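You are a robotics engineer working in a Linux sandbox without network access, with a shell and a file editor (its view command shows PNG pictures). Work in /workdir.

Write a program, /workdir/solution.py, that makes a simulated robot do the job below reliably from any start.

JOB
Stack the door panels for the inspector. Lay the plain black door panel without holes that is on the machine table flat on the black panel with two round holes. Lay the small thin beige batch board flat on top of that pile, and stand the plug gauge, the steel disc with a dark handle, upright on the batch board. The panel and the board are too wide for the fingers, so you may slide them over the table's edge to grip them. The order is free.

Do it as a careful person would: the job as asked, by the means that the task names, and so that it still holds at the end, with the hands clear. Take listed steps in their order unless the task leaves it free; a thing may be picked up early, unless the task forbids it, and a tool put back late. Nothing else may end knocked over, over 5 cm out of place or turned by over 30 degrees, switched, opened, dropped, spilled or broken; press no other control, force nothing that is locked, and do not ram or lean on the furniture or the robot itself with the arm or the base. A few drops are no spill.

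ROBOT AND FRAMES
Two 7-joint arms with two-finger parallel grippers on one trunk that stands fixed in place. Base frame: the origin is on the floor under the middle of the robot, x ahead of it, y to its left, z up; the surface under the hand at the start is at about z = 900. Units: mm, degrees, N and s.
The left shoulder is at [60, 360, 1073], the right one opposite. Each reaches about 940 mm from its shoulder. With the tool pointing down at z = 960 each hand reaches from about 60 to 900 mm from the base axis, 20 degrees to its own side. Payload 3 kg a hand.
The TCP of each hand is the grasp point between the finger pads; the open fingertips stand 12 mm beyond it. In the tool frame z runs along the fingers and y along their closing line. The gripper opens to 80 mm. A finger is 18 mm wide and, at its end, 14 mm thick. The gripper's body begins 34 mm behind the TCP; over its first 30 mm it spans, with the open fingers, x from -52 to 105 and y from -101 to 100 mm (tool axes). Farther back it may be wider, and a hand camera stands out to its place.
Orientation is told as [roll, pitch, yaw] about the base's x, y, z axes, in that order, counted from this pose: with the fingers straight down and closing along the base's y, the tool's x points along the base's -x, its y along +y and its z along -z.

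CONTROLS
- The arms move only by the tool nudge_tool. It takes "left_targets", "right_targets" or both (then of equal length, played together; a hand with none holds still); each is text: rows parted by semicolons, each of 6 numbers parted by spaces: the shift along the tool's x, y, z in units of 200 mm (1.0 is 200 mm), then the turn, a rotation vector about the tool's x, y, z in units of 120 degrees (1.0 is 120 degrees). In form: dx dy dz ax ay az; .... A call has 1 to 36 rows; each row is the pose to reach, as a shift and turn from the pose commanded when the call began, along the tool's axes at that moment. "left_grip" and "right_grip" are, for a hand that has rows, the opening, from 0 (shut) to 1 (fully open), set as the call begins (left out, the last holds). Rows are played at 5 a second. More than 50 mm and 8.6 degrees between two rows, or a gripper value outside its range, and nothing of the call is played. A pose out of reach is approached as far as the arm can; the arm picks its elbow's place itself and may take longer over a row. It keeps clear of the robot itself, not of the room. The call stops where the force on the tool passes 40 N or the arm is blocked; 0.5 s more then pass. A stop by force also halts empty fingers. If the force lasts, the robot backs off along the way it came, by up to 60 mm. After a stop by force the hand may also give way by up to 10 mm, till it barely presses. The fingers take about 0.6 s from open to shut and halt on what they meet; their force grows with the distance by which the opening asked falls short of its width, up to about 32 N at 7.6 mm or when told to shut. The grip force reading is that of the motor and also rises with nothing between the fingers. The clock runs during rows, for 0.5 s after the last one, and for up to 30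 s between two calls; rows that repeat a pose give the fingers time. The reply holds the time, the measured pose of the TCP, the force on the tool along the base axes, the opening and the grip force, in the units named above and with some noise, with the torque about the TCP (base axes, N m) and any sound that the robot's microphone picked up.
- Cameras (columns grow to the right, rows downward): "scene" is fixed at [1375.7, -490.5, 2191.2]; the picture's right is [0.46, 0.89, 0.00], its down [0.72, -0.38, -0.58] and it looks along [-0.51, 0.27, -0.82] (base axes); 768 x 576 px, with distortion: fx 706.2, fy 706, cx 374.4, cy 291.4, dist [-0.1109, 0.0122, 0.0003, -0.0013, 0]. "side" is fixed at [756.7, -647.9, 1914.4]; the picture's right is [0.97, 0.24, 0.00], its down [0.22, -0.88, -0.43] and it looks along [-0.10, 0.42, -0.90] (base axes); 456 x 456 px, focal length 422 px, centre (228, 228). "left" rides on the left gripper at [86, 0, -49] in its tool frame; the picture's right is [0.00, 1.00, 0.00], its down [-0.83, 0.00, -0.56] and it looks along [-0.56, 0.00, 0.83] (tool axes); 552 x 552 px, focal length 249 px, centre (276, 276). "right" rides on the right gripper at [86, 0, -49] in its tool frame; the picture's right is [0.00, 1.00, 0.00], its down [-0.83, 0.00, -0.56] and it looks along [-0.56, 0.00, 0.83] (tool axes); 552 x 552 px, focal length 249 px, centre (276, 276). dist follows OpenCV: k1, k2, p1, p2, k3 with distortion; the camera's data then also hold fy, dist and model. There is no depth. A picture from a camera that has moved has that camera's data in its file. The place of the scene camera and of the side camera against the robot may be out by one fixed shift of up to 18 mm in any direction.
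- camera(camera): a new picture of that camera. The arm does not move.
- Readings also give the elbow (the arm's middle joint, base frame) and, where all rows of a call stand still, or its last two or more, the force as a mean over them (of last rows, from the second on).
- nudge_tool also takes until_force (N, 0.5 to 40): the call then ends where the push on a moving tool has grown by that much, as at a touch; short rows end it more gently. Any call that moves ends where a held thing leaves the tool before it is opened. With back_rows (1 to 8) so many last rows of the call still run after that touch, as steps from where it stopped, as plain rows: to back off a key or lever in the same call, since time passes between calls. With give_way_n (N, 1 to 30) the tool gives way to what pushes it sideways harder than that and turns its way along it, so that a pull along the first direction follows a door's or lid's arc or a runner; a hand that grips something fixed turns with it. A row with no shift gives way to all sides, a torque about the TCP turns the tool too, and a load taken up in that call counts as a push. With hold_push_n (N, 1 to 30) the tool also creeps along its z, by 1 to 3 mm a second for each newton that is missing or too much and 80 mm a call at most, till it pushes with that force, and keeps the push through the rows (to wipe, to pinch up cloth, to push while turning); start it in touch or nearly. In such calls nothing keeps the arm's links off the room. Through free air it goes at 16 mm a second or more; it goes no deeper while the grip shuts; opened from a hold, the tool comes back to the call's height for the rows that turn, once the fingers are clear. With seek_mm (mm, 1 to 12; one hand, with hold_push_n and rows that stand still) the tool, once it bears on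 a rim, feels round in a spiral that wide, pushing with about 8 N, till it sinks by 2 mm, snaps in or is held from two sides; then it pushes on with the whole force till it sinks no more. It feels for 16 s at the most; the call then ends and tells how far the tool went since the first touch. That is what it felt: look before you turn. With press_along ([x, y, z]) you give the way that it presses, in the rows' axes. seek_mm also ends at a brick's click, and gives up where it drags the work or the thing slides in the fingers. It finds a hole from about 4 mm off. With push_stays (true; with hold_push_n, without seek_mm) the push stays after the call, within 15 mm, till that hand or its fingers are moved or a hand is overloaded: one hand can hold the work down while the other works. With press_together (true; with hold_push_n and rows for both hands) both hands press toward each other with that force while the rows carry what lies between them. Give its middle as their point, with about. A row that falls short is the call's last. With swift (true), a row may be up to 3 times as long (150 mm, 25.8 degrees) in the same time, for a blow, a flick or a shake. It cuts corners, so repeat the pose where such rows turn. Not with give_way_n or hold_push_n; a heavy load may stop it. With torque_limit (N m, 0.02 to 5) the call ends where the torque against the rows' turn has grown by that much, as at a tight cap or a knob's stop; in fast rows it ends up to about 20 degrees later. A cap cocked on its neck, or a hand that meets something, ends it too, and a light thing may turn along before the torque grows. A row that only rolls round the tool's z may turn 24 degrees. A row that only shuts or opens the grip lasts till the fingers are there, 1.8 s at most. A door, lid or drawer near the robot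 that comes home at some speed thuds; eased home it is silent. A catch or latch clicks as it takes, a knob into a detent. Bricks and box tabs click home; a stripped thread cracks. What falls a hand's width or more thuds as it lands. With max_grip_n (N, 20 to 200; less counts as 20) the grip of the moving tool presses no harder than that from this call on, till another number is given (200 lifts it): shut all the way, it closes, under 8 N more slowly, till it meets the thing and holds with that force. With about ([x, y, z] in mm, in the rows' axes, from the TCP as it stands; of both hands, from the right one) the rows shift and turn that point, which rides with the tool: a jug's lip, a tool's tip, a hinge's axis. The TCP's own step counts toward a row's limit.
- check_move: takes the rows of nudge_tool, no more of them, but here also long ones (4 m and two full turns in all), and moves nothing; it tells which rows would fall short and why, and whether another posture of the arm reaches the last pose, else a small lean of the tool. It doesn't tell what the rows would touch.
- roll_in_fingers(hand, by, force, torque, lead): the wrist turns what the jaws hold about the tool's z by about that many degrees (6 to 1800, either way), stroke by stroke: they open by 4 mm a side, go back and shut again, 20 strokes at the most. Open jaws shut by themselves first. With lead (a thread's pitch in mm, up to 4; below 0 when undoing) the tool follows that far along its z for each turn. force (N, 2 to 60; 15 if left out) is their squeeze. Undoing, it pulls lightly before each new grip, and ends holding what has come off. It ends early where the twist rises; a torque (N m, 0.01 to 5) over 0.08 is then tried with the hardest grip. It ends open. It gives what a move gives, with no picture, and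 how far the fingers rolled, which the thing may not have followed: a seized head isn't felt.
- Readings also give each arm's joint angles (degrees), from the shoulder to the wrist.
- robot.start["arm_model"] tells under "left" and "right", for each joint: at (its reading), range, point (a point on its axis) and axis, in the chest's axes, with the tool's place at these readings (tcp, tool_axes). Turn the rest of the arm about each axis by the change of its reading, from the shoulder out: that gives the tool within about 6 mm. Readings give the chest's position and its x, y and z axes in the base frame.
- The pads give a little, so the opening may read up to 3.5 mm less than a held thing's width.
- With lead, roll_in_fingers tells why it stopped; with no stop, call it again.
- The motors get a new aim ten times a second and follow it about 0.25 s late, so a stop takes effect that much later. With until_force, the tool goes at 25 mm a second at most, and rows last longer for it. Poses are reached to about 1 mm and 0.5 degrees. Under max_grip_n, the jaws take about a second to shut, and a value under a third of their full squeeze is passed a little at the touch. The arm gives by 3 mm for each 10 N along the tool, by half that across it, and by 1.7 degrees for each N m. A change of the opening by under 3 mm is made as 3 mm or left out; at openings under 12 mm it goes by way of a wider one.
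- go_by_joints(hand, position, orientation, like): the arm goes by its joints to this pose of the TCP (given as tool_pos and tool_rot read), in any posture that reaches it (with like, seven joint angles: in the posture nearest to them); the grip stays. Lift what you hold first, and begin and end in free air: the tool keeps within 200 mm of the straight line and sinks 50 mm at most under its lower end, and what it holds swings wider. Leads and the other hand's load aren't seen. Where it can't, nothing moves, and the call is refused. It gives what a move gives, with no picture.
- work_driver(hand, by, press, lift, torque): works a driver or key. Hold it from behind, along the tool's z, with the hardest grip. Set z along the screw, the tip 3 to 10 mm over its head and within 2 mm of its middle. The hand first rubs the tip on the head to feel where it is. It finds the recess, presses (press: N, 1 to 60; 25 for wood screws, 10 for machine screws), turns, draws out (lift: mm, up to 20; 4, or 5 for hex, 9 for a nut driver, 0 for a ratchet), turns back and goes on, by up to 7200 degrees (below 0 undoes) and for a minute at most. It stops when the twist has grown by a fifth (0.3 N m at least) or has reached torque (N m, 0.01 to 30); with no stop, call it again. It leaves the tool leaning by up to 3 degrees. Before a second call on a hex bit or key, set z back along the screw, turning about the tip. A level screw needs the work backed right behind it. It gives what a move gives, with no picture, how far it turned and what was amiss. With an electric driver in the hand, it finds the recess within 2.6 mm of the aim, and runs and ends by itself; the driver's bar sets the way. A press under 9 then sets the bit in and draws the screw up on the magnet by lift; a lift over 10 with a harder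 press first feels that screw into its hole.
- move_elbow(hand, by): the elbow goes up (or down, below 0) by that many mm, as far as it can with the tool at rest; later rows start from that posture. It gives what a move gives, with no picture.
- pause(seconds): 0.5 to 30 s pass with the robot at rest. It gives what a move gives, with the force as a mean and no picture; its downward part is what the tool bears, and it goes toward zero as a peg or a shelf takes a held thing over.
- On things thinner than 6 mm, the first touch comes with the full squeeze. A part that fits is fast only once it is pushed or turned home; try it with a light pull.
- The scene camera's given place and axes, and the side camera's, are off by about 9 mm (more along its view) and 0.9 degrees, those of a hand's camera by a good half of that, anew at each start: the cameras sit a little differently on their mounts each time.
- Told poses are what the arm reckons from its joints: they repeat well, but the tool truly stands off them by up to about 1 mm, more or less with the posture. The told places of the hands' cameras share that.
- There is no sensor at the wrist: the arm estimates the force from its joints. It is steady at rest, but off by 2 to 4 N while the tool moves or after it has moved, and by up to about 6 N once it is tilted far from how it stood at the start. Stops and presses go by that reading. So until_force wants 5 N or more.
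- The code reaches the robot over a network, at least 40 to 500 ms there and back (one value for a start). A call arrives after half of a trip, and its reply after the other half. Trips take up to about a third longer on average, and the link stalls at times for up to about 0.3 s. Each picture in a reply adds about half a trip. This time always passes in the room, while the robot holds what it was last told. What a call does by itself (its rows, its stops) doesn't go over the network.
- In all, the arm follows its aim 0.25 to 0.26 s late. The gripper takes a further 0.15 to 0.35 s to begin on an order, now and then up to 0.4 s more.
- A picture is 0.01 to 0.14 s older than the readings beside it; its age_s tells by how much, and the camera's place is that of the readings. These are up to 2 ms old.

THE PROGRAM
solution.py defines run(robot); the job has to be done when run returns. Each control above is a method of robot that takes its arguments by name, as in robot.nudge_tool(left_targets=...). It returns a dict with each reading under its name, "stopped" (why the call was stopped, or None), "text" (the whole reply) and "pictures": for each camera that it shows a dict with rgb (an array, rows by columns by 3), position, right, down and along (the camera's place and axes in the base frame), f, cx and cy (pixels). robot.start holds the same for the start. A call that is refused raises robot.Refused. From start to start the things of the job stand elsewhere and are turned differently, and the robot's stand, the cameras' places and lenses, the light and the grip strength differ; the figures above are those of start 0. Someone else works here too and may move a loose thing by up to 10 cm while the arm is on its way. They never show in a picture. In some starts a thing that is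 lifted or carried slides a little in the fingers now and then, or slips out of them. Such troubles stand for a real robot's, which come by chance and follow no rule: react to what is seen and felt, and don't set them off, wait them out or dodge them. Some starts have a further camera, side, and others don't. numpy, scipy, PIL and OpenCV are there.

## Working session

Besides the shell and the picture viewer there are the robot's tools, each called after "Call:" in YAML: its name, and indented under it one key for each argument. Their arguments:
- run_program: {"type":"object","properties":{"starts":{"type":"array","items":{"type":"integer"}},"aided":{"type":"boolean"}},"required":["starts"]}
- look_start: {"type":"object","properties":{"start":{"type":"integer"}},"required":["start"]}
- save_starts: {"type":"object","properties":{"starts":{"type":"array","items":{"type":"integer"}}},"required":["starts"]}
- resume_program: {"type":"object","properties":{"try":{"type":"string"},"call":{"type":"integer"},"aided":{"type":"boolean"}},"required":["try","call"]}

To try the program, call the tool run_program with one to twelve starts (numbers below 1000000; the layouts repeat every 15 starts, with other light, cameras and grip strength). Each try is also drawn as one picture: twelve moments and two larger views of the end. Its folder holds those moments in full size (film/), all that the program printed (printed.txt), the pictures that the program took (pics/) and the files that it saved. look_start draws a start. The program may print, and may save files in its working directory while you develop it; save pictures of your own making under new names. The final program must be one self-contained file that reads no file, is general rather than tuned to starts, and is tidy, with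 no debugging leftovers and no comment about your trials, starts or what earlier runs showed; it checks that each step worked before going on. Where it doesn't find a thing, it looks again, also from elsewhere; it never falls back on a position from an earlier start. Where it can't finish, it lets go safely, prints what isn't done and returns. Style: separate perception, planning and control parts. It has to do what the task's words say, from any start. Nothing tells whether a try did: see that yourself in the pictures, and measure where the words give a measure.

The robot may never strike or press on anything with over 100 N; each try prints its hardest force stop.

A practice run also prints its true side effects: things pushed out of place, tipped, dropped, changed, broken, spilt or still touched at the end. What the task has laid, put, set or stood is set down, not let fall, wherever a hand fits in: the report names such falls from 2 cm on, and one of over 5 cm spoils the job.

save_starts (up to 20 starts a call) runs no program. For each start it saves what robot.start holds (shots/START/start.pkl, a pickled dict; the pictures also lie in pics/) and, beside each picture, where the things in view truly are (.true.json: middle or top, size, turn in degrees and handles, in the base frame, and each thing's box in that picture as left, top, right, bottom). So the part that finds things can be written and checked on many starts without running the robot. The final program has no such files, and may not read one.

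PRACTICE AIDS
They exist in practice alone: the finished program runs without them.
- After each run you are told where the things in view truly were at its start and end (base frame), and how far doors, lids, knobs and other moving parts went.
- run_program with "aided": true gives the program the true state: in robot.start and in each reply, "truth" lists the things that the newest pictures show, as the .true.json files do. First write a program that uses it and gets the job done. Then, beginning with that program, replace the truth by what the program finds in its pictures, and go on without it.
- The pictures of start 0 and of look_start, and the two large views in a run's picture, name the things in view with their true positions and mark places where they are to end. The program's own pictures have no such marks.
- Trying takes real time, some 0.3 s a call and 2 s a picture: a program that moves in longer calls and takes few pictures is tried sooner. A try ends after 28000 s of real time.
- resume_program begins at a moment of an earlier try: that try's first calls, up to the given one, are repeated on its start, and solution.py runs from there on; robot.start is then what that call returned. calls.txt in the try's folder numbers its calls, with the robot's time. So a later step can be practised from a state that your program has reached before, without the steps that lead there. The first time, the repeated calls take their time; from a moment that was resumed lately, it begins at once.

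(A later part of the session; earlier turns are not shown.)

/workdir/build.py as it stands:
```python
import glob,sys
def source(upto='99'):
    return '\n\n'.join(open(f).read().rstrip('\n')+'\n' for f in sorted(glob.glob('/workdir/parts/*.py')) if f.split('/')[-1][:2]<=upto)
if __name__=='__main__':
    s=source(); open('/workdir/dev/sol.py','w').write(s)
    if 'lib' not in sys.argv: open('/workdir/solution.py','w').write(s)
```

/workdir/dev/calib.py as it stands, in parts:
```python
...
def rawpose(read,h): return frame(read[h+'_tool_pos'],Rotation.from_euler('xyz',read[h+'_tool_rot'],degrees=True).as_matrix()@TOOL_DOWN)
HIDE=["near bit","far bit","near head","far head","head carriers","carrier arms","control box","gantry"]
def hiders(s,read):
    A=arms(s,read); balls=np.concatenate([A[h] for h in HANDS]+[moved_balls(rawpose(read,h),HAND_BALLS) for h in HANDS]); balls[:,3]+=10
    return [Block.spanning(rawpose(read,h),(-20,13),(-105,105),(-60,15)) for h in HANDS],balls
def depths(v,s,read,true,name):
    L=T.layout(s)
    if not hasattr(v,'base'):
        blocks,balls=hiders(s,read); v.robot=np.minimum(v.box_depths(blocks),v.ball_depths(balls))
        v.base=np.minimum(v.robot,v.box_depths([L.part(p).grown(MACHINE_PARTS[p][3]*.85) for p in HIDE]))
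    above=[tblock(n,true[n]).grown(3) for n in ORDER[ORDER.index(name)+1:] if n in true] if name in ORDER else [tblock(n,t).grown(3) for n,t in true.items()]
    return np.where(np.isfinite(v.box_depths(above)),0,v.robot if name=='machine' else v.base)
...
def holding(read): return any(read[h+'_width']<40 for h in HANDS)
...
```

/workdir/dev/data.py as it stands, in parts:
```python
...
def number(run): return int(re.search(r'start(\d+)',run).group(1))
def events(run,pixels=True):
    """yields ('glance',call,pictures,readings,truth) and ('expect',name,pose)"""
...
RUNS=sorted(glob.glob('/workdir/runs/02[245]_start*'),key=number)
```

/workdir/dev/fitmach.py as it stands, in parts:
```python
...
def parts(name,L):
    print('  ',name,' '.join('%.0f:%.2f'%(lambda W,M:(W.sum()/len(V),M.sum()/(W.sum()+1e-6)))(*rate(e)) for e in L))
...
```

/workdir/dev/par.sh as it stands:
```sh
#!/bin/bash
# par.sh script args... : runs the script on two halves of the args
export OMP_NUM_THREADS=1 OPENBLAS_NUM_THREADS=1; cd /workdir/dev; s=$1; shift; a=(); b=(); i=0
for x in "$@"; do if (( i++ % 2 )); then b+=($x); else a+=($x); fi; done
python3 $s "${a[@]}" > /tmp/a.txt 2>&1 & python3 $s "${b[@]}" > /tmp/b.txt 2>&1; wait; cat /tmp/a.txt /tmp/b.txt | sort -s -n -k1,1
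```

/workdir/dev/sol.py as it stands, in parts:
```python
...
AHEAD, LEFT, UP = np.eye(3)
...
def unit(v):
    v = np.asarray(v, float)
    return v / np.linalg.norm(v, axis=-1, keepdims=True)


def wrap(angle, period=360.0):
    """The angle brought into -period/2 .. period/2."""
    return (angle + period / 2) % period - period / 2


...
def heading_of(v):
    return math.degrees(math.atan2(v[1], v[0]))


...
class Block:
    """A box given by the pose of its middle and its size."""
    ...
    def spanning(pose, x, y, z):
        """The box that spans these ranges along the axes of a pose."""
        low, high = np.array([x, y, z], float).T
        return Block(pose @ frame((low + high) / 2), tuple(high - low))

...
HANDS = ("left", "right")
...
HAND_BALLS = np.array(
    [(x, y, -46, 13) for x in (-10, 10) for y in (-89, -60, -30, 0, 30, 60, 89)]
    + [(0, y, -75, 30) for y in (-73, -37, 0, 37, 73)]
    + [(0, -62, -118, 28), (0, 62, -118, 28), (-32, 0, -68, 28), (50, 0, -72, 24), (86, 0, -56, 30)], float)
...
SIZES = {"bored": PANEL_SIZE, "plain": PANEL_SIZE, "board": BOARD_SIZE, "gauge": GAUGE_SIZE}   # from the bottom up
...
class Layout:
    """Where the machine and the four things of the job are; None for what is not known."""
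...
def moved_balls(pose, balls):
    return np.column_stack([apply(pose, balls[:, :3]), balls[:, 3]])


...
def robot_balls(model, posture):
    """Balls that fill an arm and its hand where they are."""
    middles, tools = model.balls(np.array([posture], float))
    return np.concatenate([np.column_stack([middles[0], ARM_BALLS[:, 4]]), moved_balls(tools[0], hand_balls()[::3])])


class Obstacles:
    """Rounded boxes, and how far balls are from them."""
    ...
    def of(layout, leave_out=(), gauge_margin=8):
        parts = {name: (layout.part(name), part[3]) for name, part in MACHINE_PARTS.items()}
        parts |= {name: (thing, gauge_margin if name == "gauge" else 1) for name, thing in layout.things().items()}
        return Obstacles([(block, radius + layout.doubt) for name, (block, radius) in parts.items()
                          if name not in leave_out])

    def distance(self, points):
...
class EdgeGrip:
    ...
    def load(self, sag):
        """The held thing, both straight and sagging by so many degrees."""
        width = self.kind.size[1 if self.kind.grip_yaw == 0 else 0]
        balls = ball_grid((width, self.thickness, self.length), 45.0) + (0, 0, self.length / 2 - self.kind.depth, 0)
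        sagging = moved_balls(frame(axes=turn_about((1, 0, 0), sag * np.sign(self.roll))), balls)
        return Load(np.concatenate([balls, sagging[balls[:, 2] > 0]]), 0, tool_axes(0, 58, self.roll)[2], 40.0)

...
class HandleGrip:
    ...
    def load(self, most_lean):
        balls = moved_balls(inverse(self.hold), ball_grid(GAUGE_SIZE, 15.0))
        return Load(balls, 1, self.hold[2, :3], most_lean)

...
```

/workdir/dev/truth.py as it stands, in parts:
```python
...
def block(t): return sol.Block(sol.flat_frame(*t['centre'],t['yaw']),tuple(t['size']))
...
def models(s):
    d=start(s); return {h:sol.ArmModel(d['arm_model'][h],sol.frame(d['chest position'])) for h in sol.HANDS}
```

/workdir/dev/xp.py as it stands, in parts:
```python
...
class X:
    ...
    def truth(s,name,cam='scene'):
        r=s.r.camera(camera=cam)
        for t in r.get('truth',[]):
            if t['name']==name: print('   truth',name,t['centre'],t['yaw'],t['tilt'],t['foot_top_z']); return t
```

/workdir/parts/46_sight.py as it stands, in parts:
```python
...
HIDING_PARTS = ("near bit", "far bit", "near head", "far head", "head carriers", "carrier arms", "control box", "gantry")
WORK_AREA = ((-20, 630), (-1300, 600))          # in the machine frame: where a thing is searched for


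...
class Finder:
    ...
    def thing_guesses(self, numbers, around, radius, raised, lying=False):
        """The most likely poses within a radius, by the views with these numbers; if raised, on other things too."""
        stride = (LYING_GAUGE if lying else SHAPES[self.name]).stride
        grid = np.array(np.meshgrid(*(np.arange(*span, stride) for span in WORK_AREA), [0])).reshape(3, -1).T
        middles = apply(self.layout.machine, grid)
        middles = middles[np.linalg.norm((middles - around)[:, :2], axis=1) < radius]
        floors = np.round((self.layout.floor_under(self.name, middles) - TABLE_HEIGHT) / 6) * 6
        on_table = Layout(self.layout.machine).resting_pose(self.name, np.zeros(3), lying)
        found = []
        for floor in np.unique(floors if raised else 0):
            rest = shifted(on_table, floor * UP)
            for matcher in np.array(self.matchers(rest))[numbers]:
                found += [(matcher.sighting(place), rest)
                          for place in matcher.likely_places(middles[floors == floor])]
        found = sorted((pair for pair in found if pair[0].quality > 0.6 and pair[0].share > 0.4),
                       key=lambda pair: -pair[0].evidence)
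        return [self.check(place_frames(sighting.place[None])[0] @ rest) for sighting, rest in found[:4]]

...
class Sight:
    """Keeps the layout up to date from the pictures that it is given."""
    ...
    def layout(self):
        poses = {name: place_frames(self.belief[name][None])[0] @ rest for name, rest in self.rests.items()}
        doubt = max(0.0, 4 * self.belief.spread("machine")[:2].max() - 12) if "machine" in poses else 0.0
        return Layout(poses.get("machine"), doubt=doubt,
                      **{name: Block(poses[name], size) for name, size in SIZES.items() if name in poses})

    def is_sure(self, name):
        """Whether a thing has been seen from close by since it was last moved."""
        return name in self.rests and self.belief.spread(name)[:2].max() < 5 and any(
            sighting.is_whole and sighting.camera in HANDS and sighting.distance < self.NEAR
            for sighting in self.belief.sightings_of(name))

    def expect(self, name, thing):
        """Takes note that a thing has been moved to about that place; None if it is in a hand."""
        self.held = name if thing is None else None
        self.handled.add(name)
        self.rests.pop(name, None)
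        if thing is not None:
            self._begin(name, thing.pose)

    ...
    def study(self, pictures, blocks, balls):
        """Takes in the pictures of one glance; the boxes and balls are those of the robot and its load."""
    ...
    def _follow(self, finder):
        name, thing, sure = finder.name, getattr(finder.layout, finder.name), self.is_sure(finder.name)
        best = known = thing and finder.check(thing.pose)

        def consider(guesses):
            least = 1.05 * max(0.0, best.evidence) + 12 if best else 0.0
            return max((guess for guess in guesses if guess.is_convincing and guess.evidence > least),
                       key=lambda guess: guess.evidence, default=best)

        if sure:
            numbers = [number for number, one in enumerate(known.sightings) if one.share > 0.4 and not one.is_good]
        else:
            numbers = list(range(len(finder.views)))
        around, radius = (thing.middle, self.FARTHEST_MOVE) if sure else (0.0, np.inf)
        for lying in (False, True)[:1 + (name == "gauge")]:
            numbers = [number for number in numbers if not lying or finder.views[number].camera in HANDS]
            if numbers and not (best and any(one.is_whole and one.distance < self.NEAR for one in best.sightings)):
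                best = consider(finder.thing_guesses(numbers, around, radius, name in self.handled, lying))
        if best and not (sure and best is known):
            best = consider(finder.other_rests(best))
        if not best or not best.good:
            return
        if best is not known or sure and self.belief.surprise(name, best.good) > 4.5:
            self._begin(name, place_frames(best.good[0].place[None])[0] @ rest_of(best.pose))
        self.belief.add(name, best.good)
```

```bash
cd /workdir && cat parts/54_skills.py
```

```text
# ======================================================================================
# Planning: sliding, gripping and laying flat things
# ======================================================================================

HOVER = 24.0                # fingers begin and end a slide this far over the thing


@dataclass(frozen=True)
class FlatKind:
    """How a panel or a board is handled."""
    size: tuple
    field: tuple            # length, width and depth of its sunken field
    grip_yaw: float         # the fingers point this far off its long axis
    depth: float            # the gripped edge lies this far behind the TCP
    push: float             # the palm pushes it this far, to be sure of that depth
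    release_tilt: float     # the least tilt at which the shut hand clears what it is laid on
    shortfalls: tuple       # by how much its far edge may be landed short of its place, the best first
    turn_cost: float        # of each degree by which it is laid askew
    press_places: tuple     # where it may be pressed, from its middle

    def top_at(self, point):
        """The height over its middle of what a fingertip meets at this point; None near an edge or a step."""
        place = np.abs(point[:2])
        beyond_field = (place - np.array(self.field[:2]) / 2).max()
        if (np.array(self.size[:2]) / 2 - place).min() < 14 or (self.field[2] and abs(beyond_field) < 13):
            return None
        return self.size[2] / 2 - self.field[2] * (beyond_field < 0)


FLAT_KINDS = {
    "plain": FlatKind(PANEL_SIZE, PANEL_FIELD, 90, PALM, 4, 26, (17, 42), 1.0,
                      tuple(itertools.product((0, -35, 35, -70, 70, -105, 105, -155, 155), (0, -35, 35, -85, 85)))),
    "board": FlatKind(BOARD_SIZE, (0, 0, 0), 0, 12, 0, 36, (12, 40, -18), 0.2,
                      tuple(itertools.product((0, -15, 15, -35, 35), (0, -20, 20)))),
}


def placed(thing, place):
    """The thing lying flat at a place (x, y, yaw), at the same height."""
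    return Block(flat_frame(place[0], place[1], thing.middle[2], place[2]), thing.size)


def rim_balls(size):
    balls = ball_grid(size, 20.0)
    return balls[(np.abs(balls[:, :2]) + balls[:, 3:] > np.array(size[:2]) / 2 - 1).any(1)]


def pinches(kind):
    """An upright hand has a panel's frame between its fingers, one of them in the sunken field."""
    x, y = (np.array(kind.size[:2]) + kind.field[:2]) / 4
    rims = [((along, y), 0) for along in (0, -50, 50, -100, 100)] + [((x, along), 90) for along in (0, -35, 35)]
    for (place, heading), side, flip in itertools.product(rims, (1, -1), (0, 180)):
        axes = tool_axes(heading + flip, 90, 0)
        middle = np.array([*place, 0]) * side
        inner = middle - axes[:, 1] * np.sign(middle @ axes[:, 1]) * (FULL_OPENING + FINGER_THICKNESS) / 2
        yield frame(middle + (kind.top_at(inner) + FINGERTIP) * UP, axes), middle, inner, 0.0


def presses(kind):
    """Both fingertips of an upright hand press on the thing."""
    for place, heading in itertools.product(kind.press_places, range(0, 360, 30)):
        axes, middle = tool_axes(heading, 90, 0), np.array([*place, 0])
        tops = {kind.top_at(middle + side * axes[:, 1] * (PRESS.opening + FINGER_THICKNESS) / 2) for side in (1, -1)}
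        if len(tops) == 1 and None not in tops:
            yield frame(middle + (tops.pop() + FINGERTIP) * UP, axes), middle, middle, np.linalg.norm(place) / 3


def leans(kind):
    """A slanting hand presses on the thing with the lowest corner of one fingertip."""
    corners = np.array([(x, y * (FULL_OPENING / 2 + FINGER_THICKNESS), FINGERTIP) for x in (-9, 9) for y in (-1, 1)])
    for heading, (pitch, roll), side in itertools.product(range(0, 360, 30), ((40, 165), (58, 155), (68, 90)), (1, -1)):
        axes = tool_axes(heading, pitch, roll * side)
        tip = min(corners @ axes.T, key=lambda corner: corner[2]) + 1.5 * UP
        for point in np.column_stack([kind.press_places, np.zeros(len(kind.press_places))]):
            if (top := kind.top_at(point)) is not None:
                yield frame(point + top * UP - tip, axes), point, point, np.linalg.norm(point) / 10 + (90 - pitch) / 5


@dataclass(frozen=True)
class Manner:
    """A way to put the hand on a flat thing in order to slide it."""
    touches: object         # gives tool poses in the thing's frame, where they draw it and press it, and their costs
    opening: float
    turns: bool             # whether it can turn the thing as well
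    longest_lever: float    # it bears the torque of the thing's friction at so many mm
    sink: float             # the hand is sent this far below the top that it presses on


PINCH = Manner(pinches, FULL_OPENING, True, 330, 0.0)
PRESS = Manner(presses, 66.0, True, 95, 5.5)
LEAN = Manner(leans, FULL_OPENING, False, 40, 6.0)


class Slide:
    """Plans how a flat thing is slid over the table or over its support."""

    STEP = np.array([20.0, 20.0, 5.0])
    TURN_COST = 1.5         # a degree counts as so many mm

    def __init__(self, layout, name, support=None):
        self.layout, self.name, self.kind, self.support = layout, name, FLAT_KINDS[name], support
        self.thing = getattr(layout, name)
        under = ("table",) if support is None else ("table", "bored", support)
        self.around = Obstacles.of(layout, under + (name,), gauge_margin=26)
        self.rim = rim_balls(self.thing.size)
        self.start = place_of(self.thing.pose)

    def inside(self, points):
        """How far points are inside the part of what the thing lies on where it cannot tip off."""
        if self.support is None:
            return self.layout.depth_of(points) - 21
        support = getattr(self.layout, self.support)
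        return (np.array(support.size[:2]) / 2 - 25 - np.abs(apply(inverse(support.pose), points)[:, :2])).min(1)

    def gaps(self, places):
        """How far the thing keeps from other things, and its middle inside what it lies on."""
        poses = place_frames(places, self.thing.middle[2])
        return np.array([self.around.clearance_of(self.rim, poses) - 14, self.inside(poses[:, :3, 3])])

    def _is_free(self, places):
        return (self.gaps(places) >= np.minimum(self.gaps(self.start[None]), 0) - 1).all(0)

    @cached_property
    def _lattice(self):
        """A lattice of places round the start, with the cost of getting to each and the place before it."""
        depth = int(self.layout.depth_of(self.thing.middle) // self.STEP[0])
        shape, first = (max(depth, 12) + 8, 57, 36), (max(depth, 0) + 1, 28, 0)
        cells = np.indices(shape).reshape(3, -1).T
        places = self.start + ((cells - first) * self.STEP) @ self.layout.machine[:3, :3].T
        free = self._is_free(places)
        numbers, links = np.arange(len(cells)).reshape(shape), []
        for move in np.array(list(itertools.product((-1, 0, 1), repeat=3))):
            ends = np.roll(numbers, -move, (0, 1, 2)).ravel()
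            usable = free & free[ends] & (cells[ends, :2] == cells[:, :2] + move[:2]).all(1) & move.any()
            cost = math.hypot(*move[:2]) * self.STEP[0] + abs(move[2]) * self.STEP[2] * self.TURN_COST
            links.append((np.full(usable.sum(), cost), numbers.ravel()[usable], ends[usable]))
        costs, starts, ends = map(np.concatenate, zip(*links))
        return places, *csgraph.dijkstra(csr_matrix((costs, (starts, ends)), (len(cells),) * 2),
                                         indices=numbers[first], return_predecessors=True)

    def _nearest_node(self, goal):
        """The node of the lattice from which a goal place is best reached, and the cost of all the way."""
        places, costs, _ = self._lattice
        distances = np.linalg.norm(places[:, :2] - goal[:2], axis=1)
        costs = np.where((distances < 1.5 * self.STEP[0]) & (np.abs(wrap(places[:, 2] - goal[2], 180)) < 2.6),
                         costs + 1.2 * distances, np.inf)
        return costs.argmin(), costs.min()

    def cost(self, goal):
        return self._nearest_node(goal)[1] if self._is_free(goal[None])[0] else np.inf

    def way(self, goal):
        """The way to a goal place in short steps, as rows of x, y and yaw; None if there is none."""
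        (places, _, before), (node, cost) = self._lattice, self._nearest_node(goal)
        if cost == np.inf:
            return None
        corners = [goal]
        while node >= 0:
            corners.append(places[node])
            node = before[node]
        corners = np.array(corners[::-1])
        corners[:, 2] = np.unwrap(corners[:, 2], period=180)
        kept = [0]
        while kept[-1] < len(corners) - 1:
            kept.append(next(later for later in range(len(corners) - 1, kept[-1], -1) if later == kept[-1] + 1
                             or self._is_free(subdivide(corners[[kept[-1], later]], self.STEP)).all()))
        return subdivide(corners[kept], self.STEP)

    def sidesteps(self, goal):
        """Short straight ways in all directions, for when no hand can begin the way to the goal."""
        ends = [self.start + 90 * heading_vector(heading) for heading in range(0, 360, 45)]
        ways = [subdivide([self.start, end], self.STEP) for end in ends]
        ways = [way[:leading(self._is_free(way))] for way in ways]
        return sorted((way for way in ways if len(way) > 2), key=lambda way: np.linalg.norm(way[-1, :2] - goal[:2]))

    def strokes(self, space, places):
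        """Fits that slide the thing along the way, or along as much of it as the arm can, the best first."""
        headings = unit(np.diff(places[:, :2], axis=0) + 1e-9)
        shifting = places[:1 + leading(headings @ headings[0] > 0.9)] * (1, 1, 0) + (0, 0, places[0, 2])
        shifting = shifting[:leading(self._is_free(shifting))]
        fits = self._strokes(space, PINCH if self.kind.field[2] else PRESS, places, places)
        if len(shifting) > 1 and np.linalg.norm(shifting[-1] - shifting[0]) > 8:
            fits += self._strokes(space, LEAN, shifting, places)
        return sorted(fits, key=lambda fit: fit.cost)

    def _shares_left(self, places, way):
        """How much of a way is still to go at each of the places, which are taken for its first ones."""
        lengths = np.concatenate([[0], np.cumsum(np.linalg.norm(np.diff(way[:, :2], axis=0), axis=1))])
        left = lengths[-1] - lengths[:len(places)] + self.TURN_COST * np.abs(way[-1, 2] - places[:, 2])
        return np.where(left < 4, 0.0, left / max(left[0], 1))

    def _strokes(self, space, manner, places, way, most=60):
        poses, clear = place_frames(places, self.thing.middle[2]), space.without(self.name)
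        holds, drawn, pressed, costs = map(np.array, zip(*manner.touches(self.kind)))
        drawn, pressed = ball_middles(poses, drawn), ball_middles(poses, pressed)
        corners = ball_middles(poses, apply(inverse(self.thing.pose), self.thing.outline()))
        drags = unit(np.diff(corners, axis=0) + 1e-9) / 4
        levers = np.abs(np.cross(corners[1:], drags).sum(1)[:, None] - np.cross(drawn[1:], drags.sum(1)[:, None]))[..., 2].T
        behind = np.maximum(0, (poses[0, :3, 3] - drawn[0]) @ drags[0].sum(0))
        inside = self.inside(pressed.reshape(-1, 3)).reshape(len(places), -1).T >= -6
        usable = (levers[:, 0] <= manner.longest_lever) & inside[:, 0] & (manner.turns | (behind <= 40))
        holds, levers, inside = holds[usable], levers[usable], inside[usable]
        if not len(holds):
            return []
        costs = (costs + behind / 8)[usable] + levers.mean(1) / 3
        touching = poses @ holds[:, None]
        hovering = frame(HOVER * UP) @ touching
        gaps = np.min([
            clear.room.clearance_of(np.concatenate([HAND_BALLS, WRIST_BALLS]), hovering.reshape(-1, 4, 4)),
            self.around.clearance_of(hand_balls(manner.opening), touching.reshape(-1, 4, 4))], axis=0)
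        gaps = np.minimum.accumulate(gaps.reshape(len(holds), -1), axis=1)
        free = gaps >= 7
        free[:, 1:] &= (levers <= manner.longest_lever) & (inside[:, 1:] | (manner is PINCH))
        left = self._shares_left(places, way)
        costs = costs[:, None] + (left > 0) * (250 - 200 * np.sqrt(np.maximum(0, 1 - left)))
        costs[~np.logical_and.accumulate(free, axis=1) | (np.arange(len(places)) == 0)] = np.inf
        hopes = (costs + tightness(gaps)).min(1)
        chosen = np.argsort(hopes)[:np.isfinite(hopes).sum()]
        chosen = np.concatenate([chosen[:most], chosen[most::max(1, len(chosen) // most)]])
        source, postures = starting_postures(clear, hovering[chosen, 0], 4)
        paths, clearances = clear.follow(postures, np.concatenate([hovering[:, :1], touching], axis=1)[chosen[source]])
        fits = []
        for hold, path, clearance in zip(chosen[source], paths, np.minimum(clearances[:, 1:], gaps[chosen[source]])):
            last = np.argmin(costs[hold] + tightness(clearance))
            if np.isfinite(costs[hold, last]) and clearance[last] >= 6:
                course = Course({"hover": [hovering[hold, 0]], "touch": [touching[hold, 0]],
                                 "slide": list(touching[hold, 1:last + 1]), "leave": [hovering[hold, last]]},
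                                costs[hold, last], manner.opening, manner)
                fits.append(Fit(space.hand, course, path[:last + 2], clearance[last]))
        if not fits:
            return []
        _, lifted = clear.follow(np.array([fit.postures[-1] for fit in fits]),
                                 np.array([fit.course.legs["leave"] for fit in fits]))
        return [replace(fit, clearance=min(fit.clearance, gap)) for fit, (gap,) in zip(fits, lifted) if gap >= 3]


@dataclass(frozen=True)
class EdgeGrip:
    """How a flat thing sits in fingers that came level at the middle of one of its edges.

    A bed is a flat frame under the thing's middle whose x points along the fingers.
    """
    kind: FlatKind
    roll: float
    tilt: float             # at which it is carried

    @property
    def length(self):
        return self.kind.size[0 if self.kind.grip_yaw == 0 else 1]

    @property
    def thickness(self):
        return self.kind.size[2]

    def _axes(self, bed, pitch):
        axes = tool_axes(heading_of(bed[:3, 0]), pitch, self.roll)
        return axes, axes[:, 1] * np.sign(self.roll), axes[:, 2]

    def holding(self, bed, tilt):
        """The shut hand's pose when the thing is tilted about its far lower edge."""
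        axes, above, ahead = self._axes(bed, tilt)
        return frame(apply(bed, (self.length / 2, 0, 0)) - (self.length - self.kind.depth) * ahead
                     + self.thickness / 2 * above, axes)

    def bearing(self, bed, rise, pitch, insertion):
        """The open hand's pose when the near edge rests on the lower finger, so far from its tip."""
        axes, above, ahead = self._axes(bed, pitch)
        edge = apply(bed, (self.length / 2 - math.sqrt(self.length ** 2 - rise ** 2), 0, rise))
        return frame(edge + FULL_OPENING / 2 * above + (insertion - FINGERTIP) * ahead, axes)

    def load(self, sag):
        """The held thing, both straight and sagging by so many degrees."""
        width = self.kind.size[1 if self.kind.grip_yaw == 0 else 0]
        balls = ball_grid((width, self.thickness, self.length), 45.0) + (0, 0, self.length / 2 - self.kind.depth, 0)
        sagging = moved_balls(frame(axes=turn_about((1, 0, 0), sag * np.sign(self.roll))), balls)
        return Load(np.concatenate([balls, sagging[balls[:, 2] > 0]]), 0, tool_axes(0, 58, self.roll)[2], 40.0)

    def headroom(self, sag):
        """By how much the thing is lifted so that its far edge is well clear, even if it sags."""
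        sines = np.sin(np.radians([self.tilt, min(90.0, self.tilt + sag)]))
        return 40 + (self.length - self.kind.depth) * (sines[1] - sines[0])

    def pick(self, bed, sag):
        """Reaches in at an overhanging edge, tilts the thing on its far edge and lifts it."""
        bed = bed @ frame((self.kind.push, 0, 0))
        level = self.holding(bed, 0)
        tilting = [self.holding(bed, tilt) for tilt in subdivide([0, self.tilt], 7.0)[1:]]
        return Course({"ready": [backed_off(level, self.kind.depth + FINGERTIP + 22)], "reach": [level],
                       "tilt": tilting, "lift": [shifted(tilting[-1], self.headroom(sag) * UP)]})

    def lay(self, bed, sag, last_pitch=54.0):
        """Sets the far edge down, lowers the near one on the open hand's finger and draws that out."""
        low = self.kind.release_tilt
        lowering = [self.holding(bed, tilt) for tilt in subdivide([self.tilt, low], 7.0)]
        drop = math.asin((FULL_OPENING - self.thickness) / 2 / self.length)
        opened = (self.length * math.sin(math.radians(low) - drop), low, self.kind.depth + FINGERTIP - 2)
        sine, cosine = math.sin(math.radians(last_pitch)), math.cos(math.radians(last_pitch))
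        last = (3 + 14 * cosine + 14 * sine, last_pitch, 14)
        halfway = (np.array(opened) + last) / 2 + (0, (last_pitch - low) / 4, 0)
        easing = [self.bearing(bed, *state) for state in subdivide([opened, halfway, last], (15, 7, 15))[1:]]
        drawn = shifted(easing[-1], -38 * bed[:3, 0])
        return Course({"above": [shifted(lowering[0], self.headroom(sag) * UP)], "land": lowering, "ease": easing,
                       "draw": [drawn], "leave": [shifted(drawn, 45 * UP - 8 * bed[:3, 0])]},
                      outcome=bed @ flat_frame(last[2], 0, self.thickness / 2, self.kind.grip_yaw))


def bed_of(thing, heading):
    return flat_frame(*thing.middle[:2], thing.middle[2] - thing.size[2] / 2, heading)


@dataclass
class Transfer:
    """How one hand takes a thing up and puts it down; a way to carry it between the two is known."""
    grip: object
    pick: Fit
    way: np.ndarray
    put: Fit


# Ever more lenient searches for a way to carry: added cost, fits tried, clearance wanted, rounds.
CARRY_TRIALS = ((0, 6, 20, 4), (20, 16, 15, 8), (50, 30, 10, 20), (130, 60, 10, 30), (200, 60, 5, 30))


def spread_out(fits, leeway, count):
    """Up to so many of the sorted fits that cost at most leeway more than the best."""
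    good = [fit for fit in fits if fit.cost <= fits[0].cost + leeway]
    return good[::math.ceil(len(good) / count)]


def plan_transfer(choices, random):
    """The best transfer that has a way to carry the thing, or None.

    Each choice is a grip, the space of an arm that holds the thing so, and the fits that pick it
    and put it down.
    """
    trials = []
    for (grip, space, picks, puts), (penalty, count, wanted, rounds) in itertools.product(choices, CARRY_TRIALS):
        if picks and puts:
            some = [spread_out(fits, 6 + penalty, count) for fits in (picks, puts)]
            trials.append((picks[0].cost + puts[0].cost + penalty, grip, space, *some, wanted, rounds))
    for _, grip, space, picks, puts, wanted, rounds in sorted(trials, key=lambda trial: trial[0]):
        found = Router(space, [fit.postures[-1] for fit in picks], [fit.postures[0] for fit in puts],
                       wanted, random).find(rounds)
        if found:
            return Transfer(grip, picks[found[1]], found[0], puts[found[2]])
    return None


class TransferPlanner:
    """Plans how a thing gets onto its support; spaces gives the room of each arm."""

    def __init__(self, spaces, name, random):
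        self.spaces, self.name, self.random = spaces, name, random
        self.thing = getattr(self.layout, name)

    @property
    def layout(self):
        return next(iter(self.spaces.values())).layout

    @property
    def support(self):
        return getattr(self.layout, SUPPORTS[self.name])

    def in_spaces(self, spaces):
        """This planner for a layout that has changed since."""
        planner = copy.copy(self)
        planner.spaces = spaces
        return planner

    def _plan(self, picks_of):
        choices = []
        for hand, grip in itertools.product(self.spaces, self.grips):
            picks = picks_of(hand, grip)
            choices.append((grip, self.loaded(hand, grip), picks, self.puts(hand, grip) if picks else []))
        return plan_transfer(choices, self.random)


class FlatTransfer(TransferPlanner):
    """Plans how a flat thing gets from the table's edge onto its support."""

    def __init__(self, spaces, name, sag, random):
        super().__init__(spaces, name, random)
        self.kind, self.sag = FLAT_KINDS[name], sag
        self.grips = [EdgeGrip(self.kind, roll, tilt) for tilt in (50, self.kind.release_tilt + 4) for roll in (90, -90)]

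    def loaded(self, hand, grip):
        return self.spaces[hand].without(self.name).holding(grip.load(self.sag))

    def puts(self, hand, grip):
        """The fits that lay the thing on its support, the best first."""
        space = self.loaded(hand, grip)
        return fit_courses(space, [course for course in self._lay_courses(grip) if self._is_free(space, course, "ease")])

    def _lay_courses(self, grip):
        recess = PANEL_RECESS if self.name == "board" else 0.0
        askews = (0, -10, 10, -22, 22, -35, 35, -50, 50, -70, 70, 90)
        for side, askew, short in itertools.product((0, 180), askews, self.kind.shortfalls):
            heading = self.support.yaw + self.kind.grip_yaw + side + askew
            bed = flat_frame(*self.support.middle[:2], self.support.top - recess, heading) @ frame((-short, 0, 0))
            course = grip.lay(bed, self.sag)
            course.cost = (abs(short - self.kind.shortfalls[0]) + (50 - grip.tilt) / 2
                           + self.kind.turn_cost * (abs(askew) + 12 * (askew != 0)))
            yield course

    @staticmethod
    def _is_free(space, course, let_go_in=None):
        """Whether the hand is free all along the course, and the load while it is held."""
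        held = itertools.takewhile(lambda name: name != let_go_in, course.legs)
        poses = np.array([pose for name in held for pose in course.legs[name] if name != "ready"])
        standing = Obstacles.of(space.layout, ("table", "bored", "plain", "board"))
        return space.hand_clearance(course.steps).min() >= 0.5 and standing.clearance_of(space.load.balls, poses).min() >= 6

    def picks(self, hand, grip, places):
        """The fits that take the thing up from these places, each given with its cost."""
        space = self.loaded(hand, grip)
        courses = []
        for place, cost in places:
            heading = self.layout.inward + wrap(place[2] + self.kind.grip_yaw - self.layout.inward, 180)
            course = grip.pick(bed_of(placed(self.thing, place), heading), self.sag)
            course.place, course.cost = place, cost
            if self._is_free(space, course):
                courses.append(course)
        return fit_courses(space, courses)

    def edge_places(self, slide):
        """Places with their costs to which the thing can be slid and where it overhangs enough for a finger."""
        reach = self.grips[0].length / 2 - self.kind.depth - self.kind.push - FINGERTIP
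        along = apply(inverse(self.layout.machine), self.thing.middle)[1]
        places = []
        for slant, shift in itertools.product((0, -15, 15, -30, 30, -42, 42), range(-450, 451, 45)):
            inside = reach * math.cos(math.radians(slant)) - 9 * abs(math.sin(math.radians(slant))) - 15
            place = np.array([*apply(self.layout.machine, (inside, along + shift, 0))[:2],
                              self.layout.inward + slant + self.kind.grip_yaw])
            places.append((place, slide.cost(place) / 8 + slant ** 2 / 60))
        return [(place, cost) for place, cost in places if cost < np.inf]

    def plan(self, places=None):
        """The best transfer from where the thing lies, or from one of these places with their costs; or None."""
        return self._plan(partial(self.picks, places=[(place_of(self.thing.pose), 0.0)] if places is None else places))


# ======================================================================================
# Planning: the gauge
# ======================================================================================

@dataclass(frozen=True)
class HandleGrip:
    """How the gauge sits in fingers that close level across its handle."""
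    pitch: float            # of the fingers when the gauge is upright
    roll: float
    short: float = 0.0      # the TCP stops this far before the handle's axis,
    below_top: float = 22.0  # and so far under its top
    thickness = 20.0

    @property
    def hold(self):
        """The tool's pose in the frame of the gauge's middle."""
        height = GAUGE_SIZE[2] / 2 - self.below_top
        return backed_off(frame((0, 0, height), tool_axes(0, self.pitch, self.roll)), self.short)

    def load(self, most_lean):
        balls = moved_balls(inverse(self.hold), ball_grid(GAUGE_SIZE, 15.0))
        return Load(balls, 1, self.hold[2, :3], most_lean)

    def pick(self, gauge_pose):
        grasp = gauge_pose @ self.hold
        raised = shifted(grasp, 6 * UP)
        return Course({"ready": [backed_off(grasp, 58)], "reach": [grasp], "lift": [raised, backed_off(raised, 35)]},
                      (90 - self.pitch) / 4)

    def put(self, foot, heading):
        outcome = flat_frame(*(foot + GAUGE_SIZE[2] / 2 * UP), heading)
        standing = outcome @ self.hold
        return Course({"above": [shifted(standing, 35 * UP)], "land": [standing], "leave": [backed_off(standing, 62)]},
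                      outcome=outcome)


class GaugeTransfer(TransferPlanner):
    """Plans how the gauge, standing or lying, gets upright onto the board."""

    HEADINGS = range(0, 360, 20)

    def __init__(self, spaces, random):
        super().__init__(spaces, "gauge", random)
        if is_upright(self.thing.pose):
            self.grips = [HandleGrip(*numbers) for numbers in (
                (90, 0), (70, 0), (56, 0), (48, 0), (68, 180), (45, 180), (20, 180), (10, 180, 3, 20), (4, 180, 3, 15))]
            self.poses = [flat_frame(*self.thing.middle, heading) for heading in self.HEADINGS]
        else:
            self.grips = [HandleGrip(pitch, 180, 6.0) for pitch in (20, 12)]
            axis = self.thing.pose[:3, 2]
            level = unit(np.cross(UP, axis))
            self.poses = [frame(self.thing.middle, np.column_stack([np.cross(level, axis), level, axis]))]

    def loaded(self, hand, grip):
        return self.spaces[hand].without("gauge").holding(grip.load(35.0 if is_upright(self.thing.pose) else 125.0))

    @staticmethod
    def _fit(space, courses, least):
        gaps = [space.hand_clearance(course.steps).min() for course in courses]
        return fit_courses(space, [replace(course, cost=course.cost + max(0.0, AMPLE - gap))
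                                   for course, gap in zip(courses, gaps) if gap >= least], most=5)

    def picks(self, hand, grip):
        return self._fit(self.loaded(hand, grip), [grip.pick(pose) for pose in self.poses],
                         3 if is_upright(self.thing.pose) else 0)

    def puts(self, hand, grip):
        foot = np.array([*self.support.middle[:2], self.support.top])
        return self._fit(self.loaded(hand, grip), [grip.put(foot, heading) for heading in self.HEADINGS], 8)

    def plan(self):
        return self._plan(self.picks)
```

```bash
cd /workdir && sed -n 1,75p parts/20_robot_model.py; ls runs/ | tail -20; cat dev/truth.py dev/frames.py | head -50
```

```text
# ======================================================================================
# Model of the robot: kinematics and shape
# ======================================================================================

HANDS = ("left", "right")
FINGERTIP = 12.0            # the fingertips stand this far beyond the TCP
FINGER_THICKNESS = 14.0
PALM = 34.0                 # the gripper's body begins this far behind the TCP
FULL_OPENING = 80.0
HAND_CAMERA = frame((86, 0, -49), np.array([[0, 1, 0], [-0.829, 0, -0.559], [-0.559, 0, 0.829]]).T)

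# Balls that fill the right arm (the left is its mirror image): link, place from the shoulder
# with all joints at zero, radius.
ARM_BALLS = np.array([
    (1, 0, -70, 0, 60), (1, 0, -30, -50, 60), (1, 0, 0, -120, 60),
    (2, 0, 70, 0, 60), (2, 0, 0, 0, 62), (2, 0, 30, 60, 60), (2, 0, 0, 125, 60), (2, 0, 0, 180, 58),
    (3, 0, 0, 225, 60), (3, 35, 25, 270, 58), (3, 82, 58, 316, 55), (3, 82, 10, 316, 55),
    (4, 82, -58, 316, 55), (4, 40, -25, 365, 58), (4, 0, 0, 412, 58),
    (5, 0, 0, 470, 58), (5, 0, 35, 515, 52), (5, 0, 70, 560, 42), (5, 0, 85, 605, 40),
    (5, 0, 90, 650, 42), (5, 0, 75, 700, 54),
    (6, 0, 0, 700, 54), (6, -45, 0, 700, 52), (6, -88, 0, 660, 50), (6, -88, 0, 710, 50),
    (7, -88, 0, 760, 48), (7, -88, 0, 790, 46)], float)

# Balls that fill the gripper's body and its camera: place in the tool frame, radius.
HAND_BALLS = np.array(
    [(x, y, -46, 13) for x in (-10, 10) for y in (-89, -60, -30, 0, 30, 60, 89)]
    + [(0, y, -75, 30) for y in (-73, -37, 0, 37, 73)]
    + [(0, -62, -118, 28), (0, 62, -118, 28), (-32, 0, -68, 28), (50, 0, -72, 24), (86, 0, -56, 30)], float)

# Balls that hold the wrist, on the tool's axis, with some room to spare.
WRIST_BALLS = np.array([(0, 0, -117, 56), (0, 0, -147, 58), (0, 0, -197, 60), (0, 0, -247, 60)], float)

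# Balls that fill one finger: x, distance from the pad's face, z in the tool frame, radius.
FINGER_BALLS = np.array([(-3, 7, 5, 7.5), (3, 7, 5, 7.5), (0, 9, -8, 10), (0, 15, -24, 12)], float)

# The stand that carries the arms, and its mast: ranges of x, y and z in the base frame.
STAND = [((-230, 155), (-495, 495), (680, 742)),
         ((-235, -155), (-40, 40), (740, 1500)), ((-280, -60), (-130, 130), (1470, 1750)),
         ((-95, 135), (270, 450), (740, 830)), ((-95, 135), (-450, -270), (740, 830)),
         ((-10, 130), (290, 430), (830, 900)), ((-10, 130), (-430, -290), (830, 900))]


def turned(axis, angles, vectors):
    """Vectors turned about one axis, each by its own angle in radians."""
    along = dot(vectors, axis)[..., None] * axis
    return (along + np.cos(angles)[..., None] * (vectors - along)
            + np.sin(angles)[..., None] * (vectors @ cross_matrix(axis).T))


def angle_about(axis, start, end):
    """The turn about an axis that takes one vector to the other."""
    return np.arctan2(dot(start @ cross_matrix(axis).T, end),
                      dot(start, end) - dot(start, axis) * dot(end, axis))


def angles_for(axis, vector, direction, wanted):
    """The two turns of a vector that give it the wanted part along a direction (NaN if none)."""
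    fixed = dot(vector, axis) * dot(direction, axis)
    cosine, sine = dot(vector, direction) - fixed, dot(vector @ cross_matrix(axis).T, direction)
    with np.errstate(invalid="ignore", divide="ignore"):
        spread = np.arccos((wanted - fixed) / np.hypot(cosine, sine))
    return np.arctan2(sine, cosine) + np.array([spread, -spread])


class ArmModel:
    """Kinematics of one arm; every method works on many postures at once."""

    def __init__(self, description, chest):
        self.low, self.high = np.array(description["range"], float).T
        points = apply(chest, description["point"])
        axes = unit(np.array(description["axis"]) @ chest[:3, :3].T)
        tool = chest @ frame(description["tcp"],
                             Rotation.from_matrix(np.array(description["tool_axes"]).T).as_matrix())
        self._set_joints(points, axes, tool)
        links = self.links(-np.array([description["at"]], float))[0]
018_start0
019_start14
020_start14
021_start14
022_start0
023_start0
024_start1
024_start12
024_start14
024_start2
024_start34
024_start7
025_start10
025_start11
025_start13
025_start3
025_start5
025_start6
025_start8
025_start9
import sys; sys.path.insert(0,'/workdir/dev')
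from frames import frame as mframe, things, start
import sol, numpy as np
NAMES={'plain':'door panel','bored':'bored door panel','board':'batch board','gauge':'plug gauge'}
def block(t): return sol.Block(sol.flat_frame(*t['centre'],t['yaw']),tuple(t['size']))
def layout(s):
    R,o,y,e,v0=mframe(s); T=things(s%15)
    return sol.Layout(sol.frame(o+[0,0,900],R),**{k:block(T[n]) for k,n in NAMES.items()})
def models(s):
    d=start(s); return {h:sol.ArmModel(d['arm_model'][h],sol.frame(d['chest position'])) for h in sol.HANDS}
"""True machine frames and things of the saved starts (development only)."""
import json,glob,pickle,numpy as np
YAW={1:-45,3:-45,4:-45,7:-45,8:-45,2:45}
def things(s):
    T={}
    for f in glob.glob(f'/workdir/shots/{s}/pics/*.true.json'):
        for t in json.load(open(f))['things']: T[t['name']]=t
    return T
def frame(s):
    s%=15
    T=things(s); a=np.radians(YAW.get(s,0)); R=np.array([[np.cos(a),-np.sin(a),0],[np.sin(a),np.cos(a),0],[0,0,1]])
    for n,(u,v) in {'second cup bit':(146,0),'second boring head':(144,0),'bore button':(554,-414)}.items():
        if n in T:
            m=R.T@np.array(T[n]['centre']); e=round((m[0]-u)/50)*50; v0=round((m[1]-v-9)/50)*50+9
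            return R,R@np.array([e,v0,0.]),YAW.get(s,0),e,v0
def start(s): return pickle.load(open(f'/workdir/shots/{s}/start.pkl','rb'))
def project(c,P):
    d=np.asarray(P,float)-c['position']; z=d@np.array(c['along']); x=d@np.array(c['right'])/z; y=d@np.array(c['down'])/z
    r2=x*x+y*y
    if 'dist' in c:
        k1,k2,p1,p2,k3=c['dist']; g=1+k1*r2+k2*r2**2+k3*r2**3
        x,y=x*g+2*p1*x*y+p2*(r2+2*x*x),y*g+p1*(r2+2*y*y)+2*p2*x*y
    return np.stack([c['f']*x+c['cx'],c.get('fy',c['f'])*y+c['cy']],-1),np.where(r2<3,z,-1)
if __name__=='__main__':
    for s in range(15):
        R,o,y,e,v0=frame(s); T=things(s)
        f=lambda n:'%4.0f %5.0f %3.0f'%(*(R.T@(np.array(T[n]['centre'])-o))[:2],(T[n]['yaw']-y)%180)
        sh=lambda k:'%4.0f %5.0f'%tuple((R.T@(np.array([60,360*k,0])-o))[:2])
        print('%2d yaw %3d e %d v0 %d | L %s R %s | panel %s | bored %s | board %s | gauge %s'%(s,y,e,v0,sh(1),sh(-1),f('door panel'),f('bored door panel'),f('batch board'),f('plug gauge')[:10]))
```

```bash
cd /workdir && python3 - <<'EOF'
import re
p='parts/46_sight.py'; s=open(p).read()
s=s.replace('''WORK_AREA = ((-20, 630), (-1300, 600))          # in the machine frame: where a thing is searched for
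''','''WORK_AREA = ((-10, 630), (-1300, 600))          # in the machine frame: where a thing is searched for


def hand_hiders(model, posture, tool, opening):
    """The boxes and the balls that hide what lies behind an arm and its hand."""
    fingers = [Block.spanning(tool, (-20, 13), sorted((side * (opening / 2 - 3), side * 105)), (-60, 15))
               for side in (1, -1)]
    return fingers, np.concatenate([robot_balls(model, posture), moved_balls(tool, HAND_BALLS)]) + (0, 0, 0, 10)
''')
s=s.replace('''        middles = middles[np.linalg.norm((middles - around)[:, :2], axis=1) < radius]
''','''        middles = middles[np.linalg.norm((middles - around)[:, :2], axis=1) < radius]
        middles = middles[Obstacles.of(Layout(self.layout.machine), ("table",)).distance(middles + 5 * UP) > 0]
''')
s=s.replace('''        for lying in (False, True)[:1 + (name == "gauge")]:
''','''        for lying in (False, True)[:1 + (name == "gauge" and (sure or name in self.handled))]:
''')
open(p,'w').write(s)
p='dev/calib.py'; s=open(p).read()
a=s.index('def hiders'); b=s.index('def depths')
s=s[:a]+'''def hiders(s,read):
    ms=T.models(s%15); H=[hand_hiders(ms[h],read[h+'_joint angles'],rawpose(read,h),read[h+'_width']) for h in HANDS]
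    return H[0][0]+H[1][0],np.concatenate([H[0][1],H[1][1]])
'''+s[b:]
open(p,'w').write(s)
EOF
python3 build.py lib
cat > dev/replay.py <<'EOF'
"""Replays recorded runs through Sight and compares with the truth."""
from calib import *
import os
V=int(os.environ.get('V',0))
def true_pose(t): return T.block(t).pose
def errs(S,true,M):
    L=S.layout; out={}
    for n,t in true.items():
        b=getattr(L,n)
        if b is None: continue
        d=M[:3,:3].T@(b.middle-np.array(t['centre'])); y=0 if n=='gauge' else wrap(b.yaw-t['yaw'],180)
        out[n]=(d,y)
    return out
def held_blocks(read,S):
    out=[]
    for h in HANDS:
        if read[h+'_width']<40 and S.held:
            n=S.held; tool=rawpose(read,h)
            out.append(Block.spanning(tool,*{'plain':((-185,185),(-25,25),(-38,196)),'board':((-50,50),(-8,8),(-16,133)),'gauge':((-30,30),(-22,22),(-30,62))}[n]))
    return out
def replay(r,until=1e9,verbose=V):
    s=number(r); S=Sight(); M=T.layout(s).machine; stats=[]; times=[]; begins=0; E=list(events(r))
    for i,e in enumerate(E):
        if e[0]=='expect':
            S.expect(e[1],None if e[2] is None else Block(e[2],SIZES[e[1]])); continue
        _,call,pics,read,true=e
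        if holding(read) and not S.held: continue
        blocks,balls=hiders(s,read); hid=(blocks+held_blocks(read,S),balls); before={n:(S.belief.parts[n][0],S.is_sure(n)) for n in S.rests}
        t0=time.time(); S.study(pics,*hid); times.append(time.time()-t0)
        er=errs(S,true,M); txt=[]
        for n,(d,y) in er.items():
            sure=S.is_sure(n); moved=n in before and before[n][1] and before[n][0]!=S.belief.parts[n][0]
            if sure: stats.append((n,np.hypot(*d[:2]),abs(y),abs(d[2])))
            bad=sure and (np.hypot(*d[:2])>6 or abs(y)>2 or abs(d[2])>3) or np.hypot(*d[:2])>45
            if verbose or bad or moved: txt.append('%s%s%s %.0f,%.0f,%.0f %.1fd'%(n[:3],'*' if sure else '','(MOVED)' if moved else '',*d,y))
        cam=[c for c in pics if c in HANDS]
        if len(cam)==1:
            p=pics[cam[0]]
            for n,t in true.items():
                d=np.array(t['centre'])-p['position']
                if n!=S.held and 150<np.linalg.norm(d)<480 and unit(d)@p['along']>.9 and not S.is_sure(n): txt.append('%s UNSURE'%n)
        if txt: print(s,'call',call,cam,'%.1fs'%times[-1],' | '.join(txt),flush=True)
        if call>=until: return S,pics,hid
    dm=M[:3,:3].T@(S.layout.machine[:3,3]-M[:3,3])
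    print(s,'SUM glances %d time %.0f max %.0f machine %.0f,%.0f %.1fd'%(len(times),sum(times),max(times),dm[0],dm[1],S.layout.inward-heading_of(M[:3,0])),' '.join('%s %.1f/%.1f'%(n[:3],np.median([x[1] for x in stats if x[0]==n] or [-1]),max([x[1] for x in stats if x[0]==n] or [-1])) for n in SIZES),flush=True)
if __name__=='__main__':
    for a in sys.argv[1:]: replay([r for r in RUNS if number(r)==int(a)][0])
EOF
time dev/par.sh replay.py 0 1 2 3 5 6 | cut -c1-170 | head -70
```

```text
0 call 128 ['right'] 0.6s bor(MOVED) 12,3,0 -0.6d | gau*(MOVED) -0,0,0 0.0d | bored UNSURE
0 call 160 ['left'] 1.6s bored UNSURE
0 call 239 ['right'] 1.5s bored UNSURE
0 call 265 ['right'] 1.3s bored UNSURE
0 call 275 ['right'] 1.3s bored UNSURE
0 SUM glances 23 time 31 max 8 machine -0,-1 -0.0d pla 0.9/4.9 bor 0.5/3.0 boa 0.8/5.9 gau 0.7/1.2
1 call 148 ['right'] 0.6s bor(MOVED) 7,-13,0 0.3d | bored UNSURE
1 call 186 ['right'] 1.3s bored UNSURE
1 call 199 ['right'] 1.4s bored UNSURE
1 call 221 ['right'] 1.3s bored UNSURE
1 call 230 ['right'] 1.3s bored UNSURE
1 SUM glances 22 time 27 max 8 machine -0,-0 0.0d pla 0.6/2.2 bor 0.7/5.6 boa 1.1/2.2 gau 1.6/4.4
2 call 142 ['left'] 0.6s bor(MOVED) -17,1,0 0.0d | bored UNSURE
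2 call 179 ['left'] 1.8s bored UNSURE
2 call 194 ['left'] 1.5s bored UNSURE
2 call 225 ['left'] 1.5s bored UNSURE
2 SUM glances 21 time 31 max 8 machine 1,-1 -0.1d pla 2.0/2.5 bor 1.7/2.2 boa 2.5/3.1 gau 3.4/3.8
3 call 189 ['right'] 0.5s bor(MOVED) 4,8,0 0.4d
3 call 209 ['right'] 1.4s bored UNSURE
3 call 224 ['right'] 1.4s bored UNSURE
3 call 249 ['right'] 1.3s bored UNSURE
3 call 259 ['right'] 1.5s bored UNSURE
3 SUM glances 22 time 25 max 7 machine 1,-3 0.0d pla 1.5/2.2 bor 0.7/4.6 boa 0.9/2.6 gau 1.4/5.9
5 call 0 ['right', 'left'] 8.1s bor* 2,-7,0 -0.0d | boa* 1,-8,0 0.1d
5 call 19 [] 0.4s bor* 3,-6,0 0.0d | boa* 2,-8,0 0.3d | gau* 4,-5,0 0.0d
5 call 124 ['right'] 0.6s bor(MOVED) 1,1,0 0.3d | bored UNSURE
5 call 167 ['right'] 1.6s bored UNSURE
5 call 181 ['right'] 1.4s bored UNSURE
5 call 210 ['left'] 1.3s bored UNSURE
5 call 220 ['left'] 1.4s bored UNSURE
5 SUM glances 19 time 23 max 8 machine 1,-1 0.1d pla 1.4/5.8 bor 1.4/7.0 boa 1.4/8.2 gau 1.3/6.3
6 call 0 ['right', 'left'] 7.2s bor* 5,-3,0 -0.1d | boa* 4,-6,0 0.5d
6 call 16 [] 0.4s pla* 4,5,0 0.1d | bor* 5,-3,0 -0.2d | boa* 4,-7,0 0.5d
6 call 21 ['right'] 0.6s pla* 0,7,0 0.1d
6 call 173 ['right'] 0.5s bor(MOVED) 5,1,0 0.3d | bored UNSURE
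6 call 220 ['right'] 1.2s bored UNSURE
6 call 235 ['right'] 1.3s bored UNSURE
6 call 260 ['left'] 1.1s bored UNSURE
6 call 273 ['left'] 1.2s bored UNSURE
6 SUM glances 24 time 24 max 7 machine -1,3 0.0d pla 2.0/6.6 bor 2.2/6.3 boa 1.1/8.4 gau 1.8/2.2
real	1m27.647s
user	2m43.040s
sys	0m2.815s
```

```bash
cd /workdir && grep -h -B3 -A3 MOVED runs/025_start13/notes.txt | cut -c1-200 | head -30; cd dev; python3 - <<'EOF'
import pickle,numpy as np
log=pickle.load(open('/workdir/runs/025_start13/log.pkl','rb'))
n=-1; last=None
for name,args,rep in log:
    if name=='expect': continue
    n+=1
    if rep is None: continue
    t=[t for t in rep.get('truth',[]) if t['name']=='batch board']
    if t and 'right_tool_pos' in rep:
        c=np.array(t[0]['centre']); row=(n,name,rep['time_s'],c,t[0]['yaw'],[round(np.linalg.norm(c-rep[h+'_tool_pos'])) for h in('left','right')])
        if last is not None and np.linalg.norm(c-last[3])>40 and min(row[5])>60: print(prev,last,row,sep='\n')
        prev=last; last=row
EOF
```

```text
STEP look_at ('plain',) 163.8
   true plain [646.0, -96.0, 927.0] 83.0 tilt 0 off ([-1.1, -2.1, 0.0], -0.0) u 146
STEP fetch ('board',) 166.9
   [101] MOVED board [610.0, -415.0, 903.0] -> [585.0, -469.0, 903.0] -125.0 -125.0 0
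   [102] MOVED board [585.0, -469.0, 903.0] -> [574.0, -491.0, 903.0] -125.0 -125.0 0
   true board [574.0, -491.0, 903.0] -125.0 tilt 0 off ([82.9, 14.1, 0.0], 0.0) u 74
Setback: the batch board is no longer where it was.
STEP fetch ('board',) 177.6
(96, 'nudge_tool', 166.9, array([ 610., -415.,  903.]), -125.0, [1274, 412])
(100, 'nudge_tool', 173.5, array([ 610., -415.,  903.]), -125.0, [1274, 239])
(101, 'go_by_joints', 175.0, array([ 585., -469.,  903.]), -125.0, [1309, 72])
```

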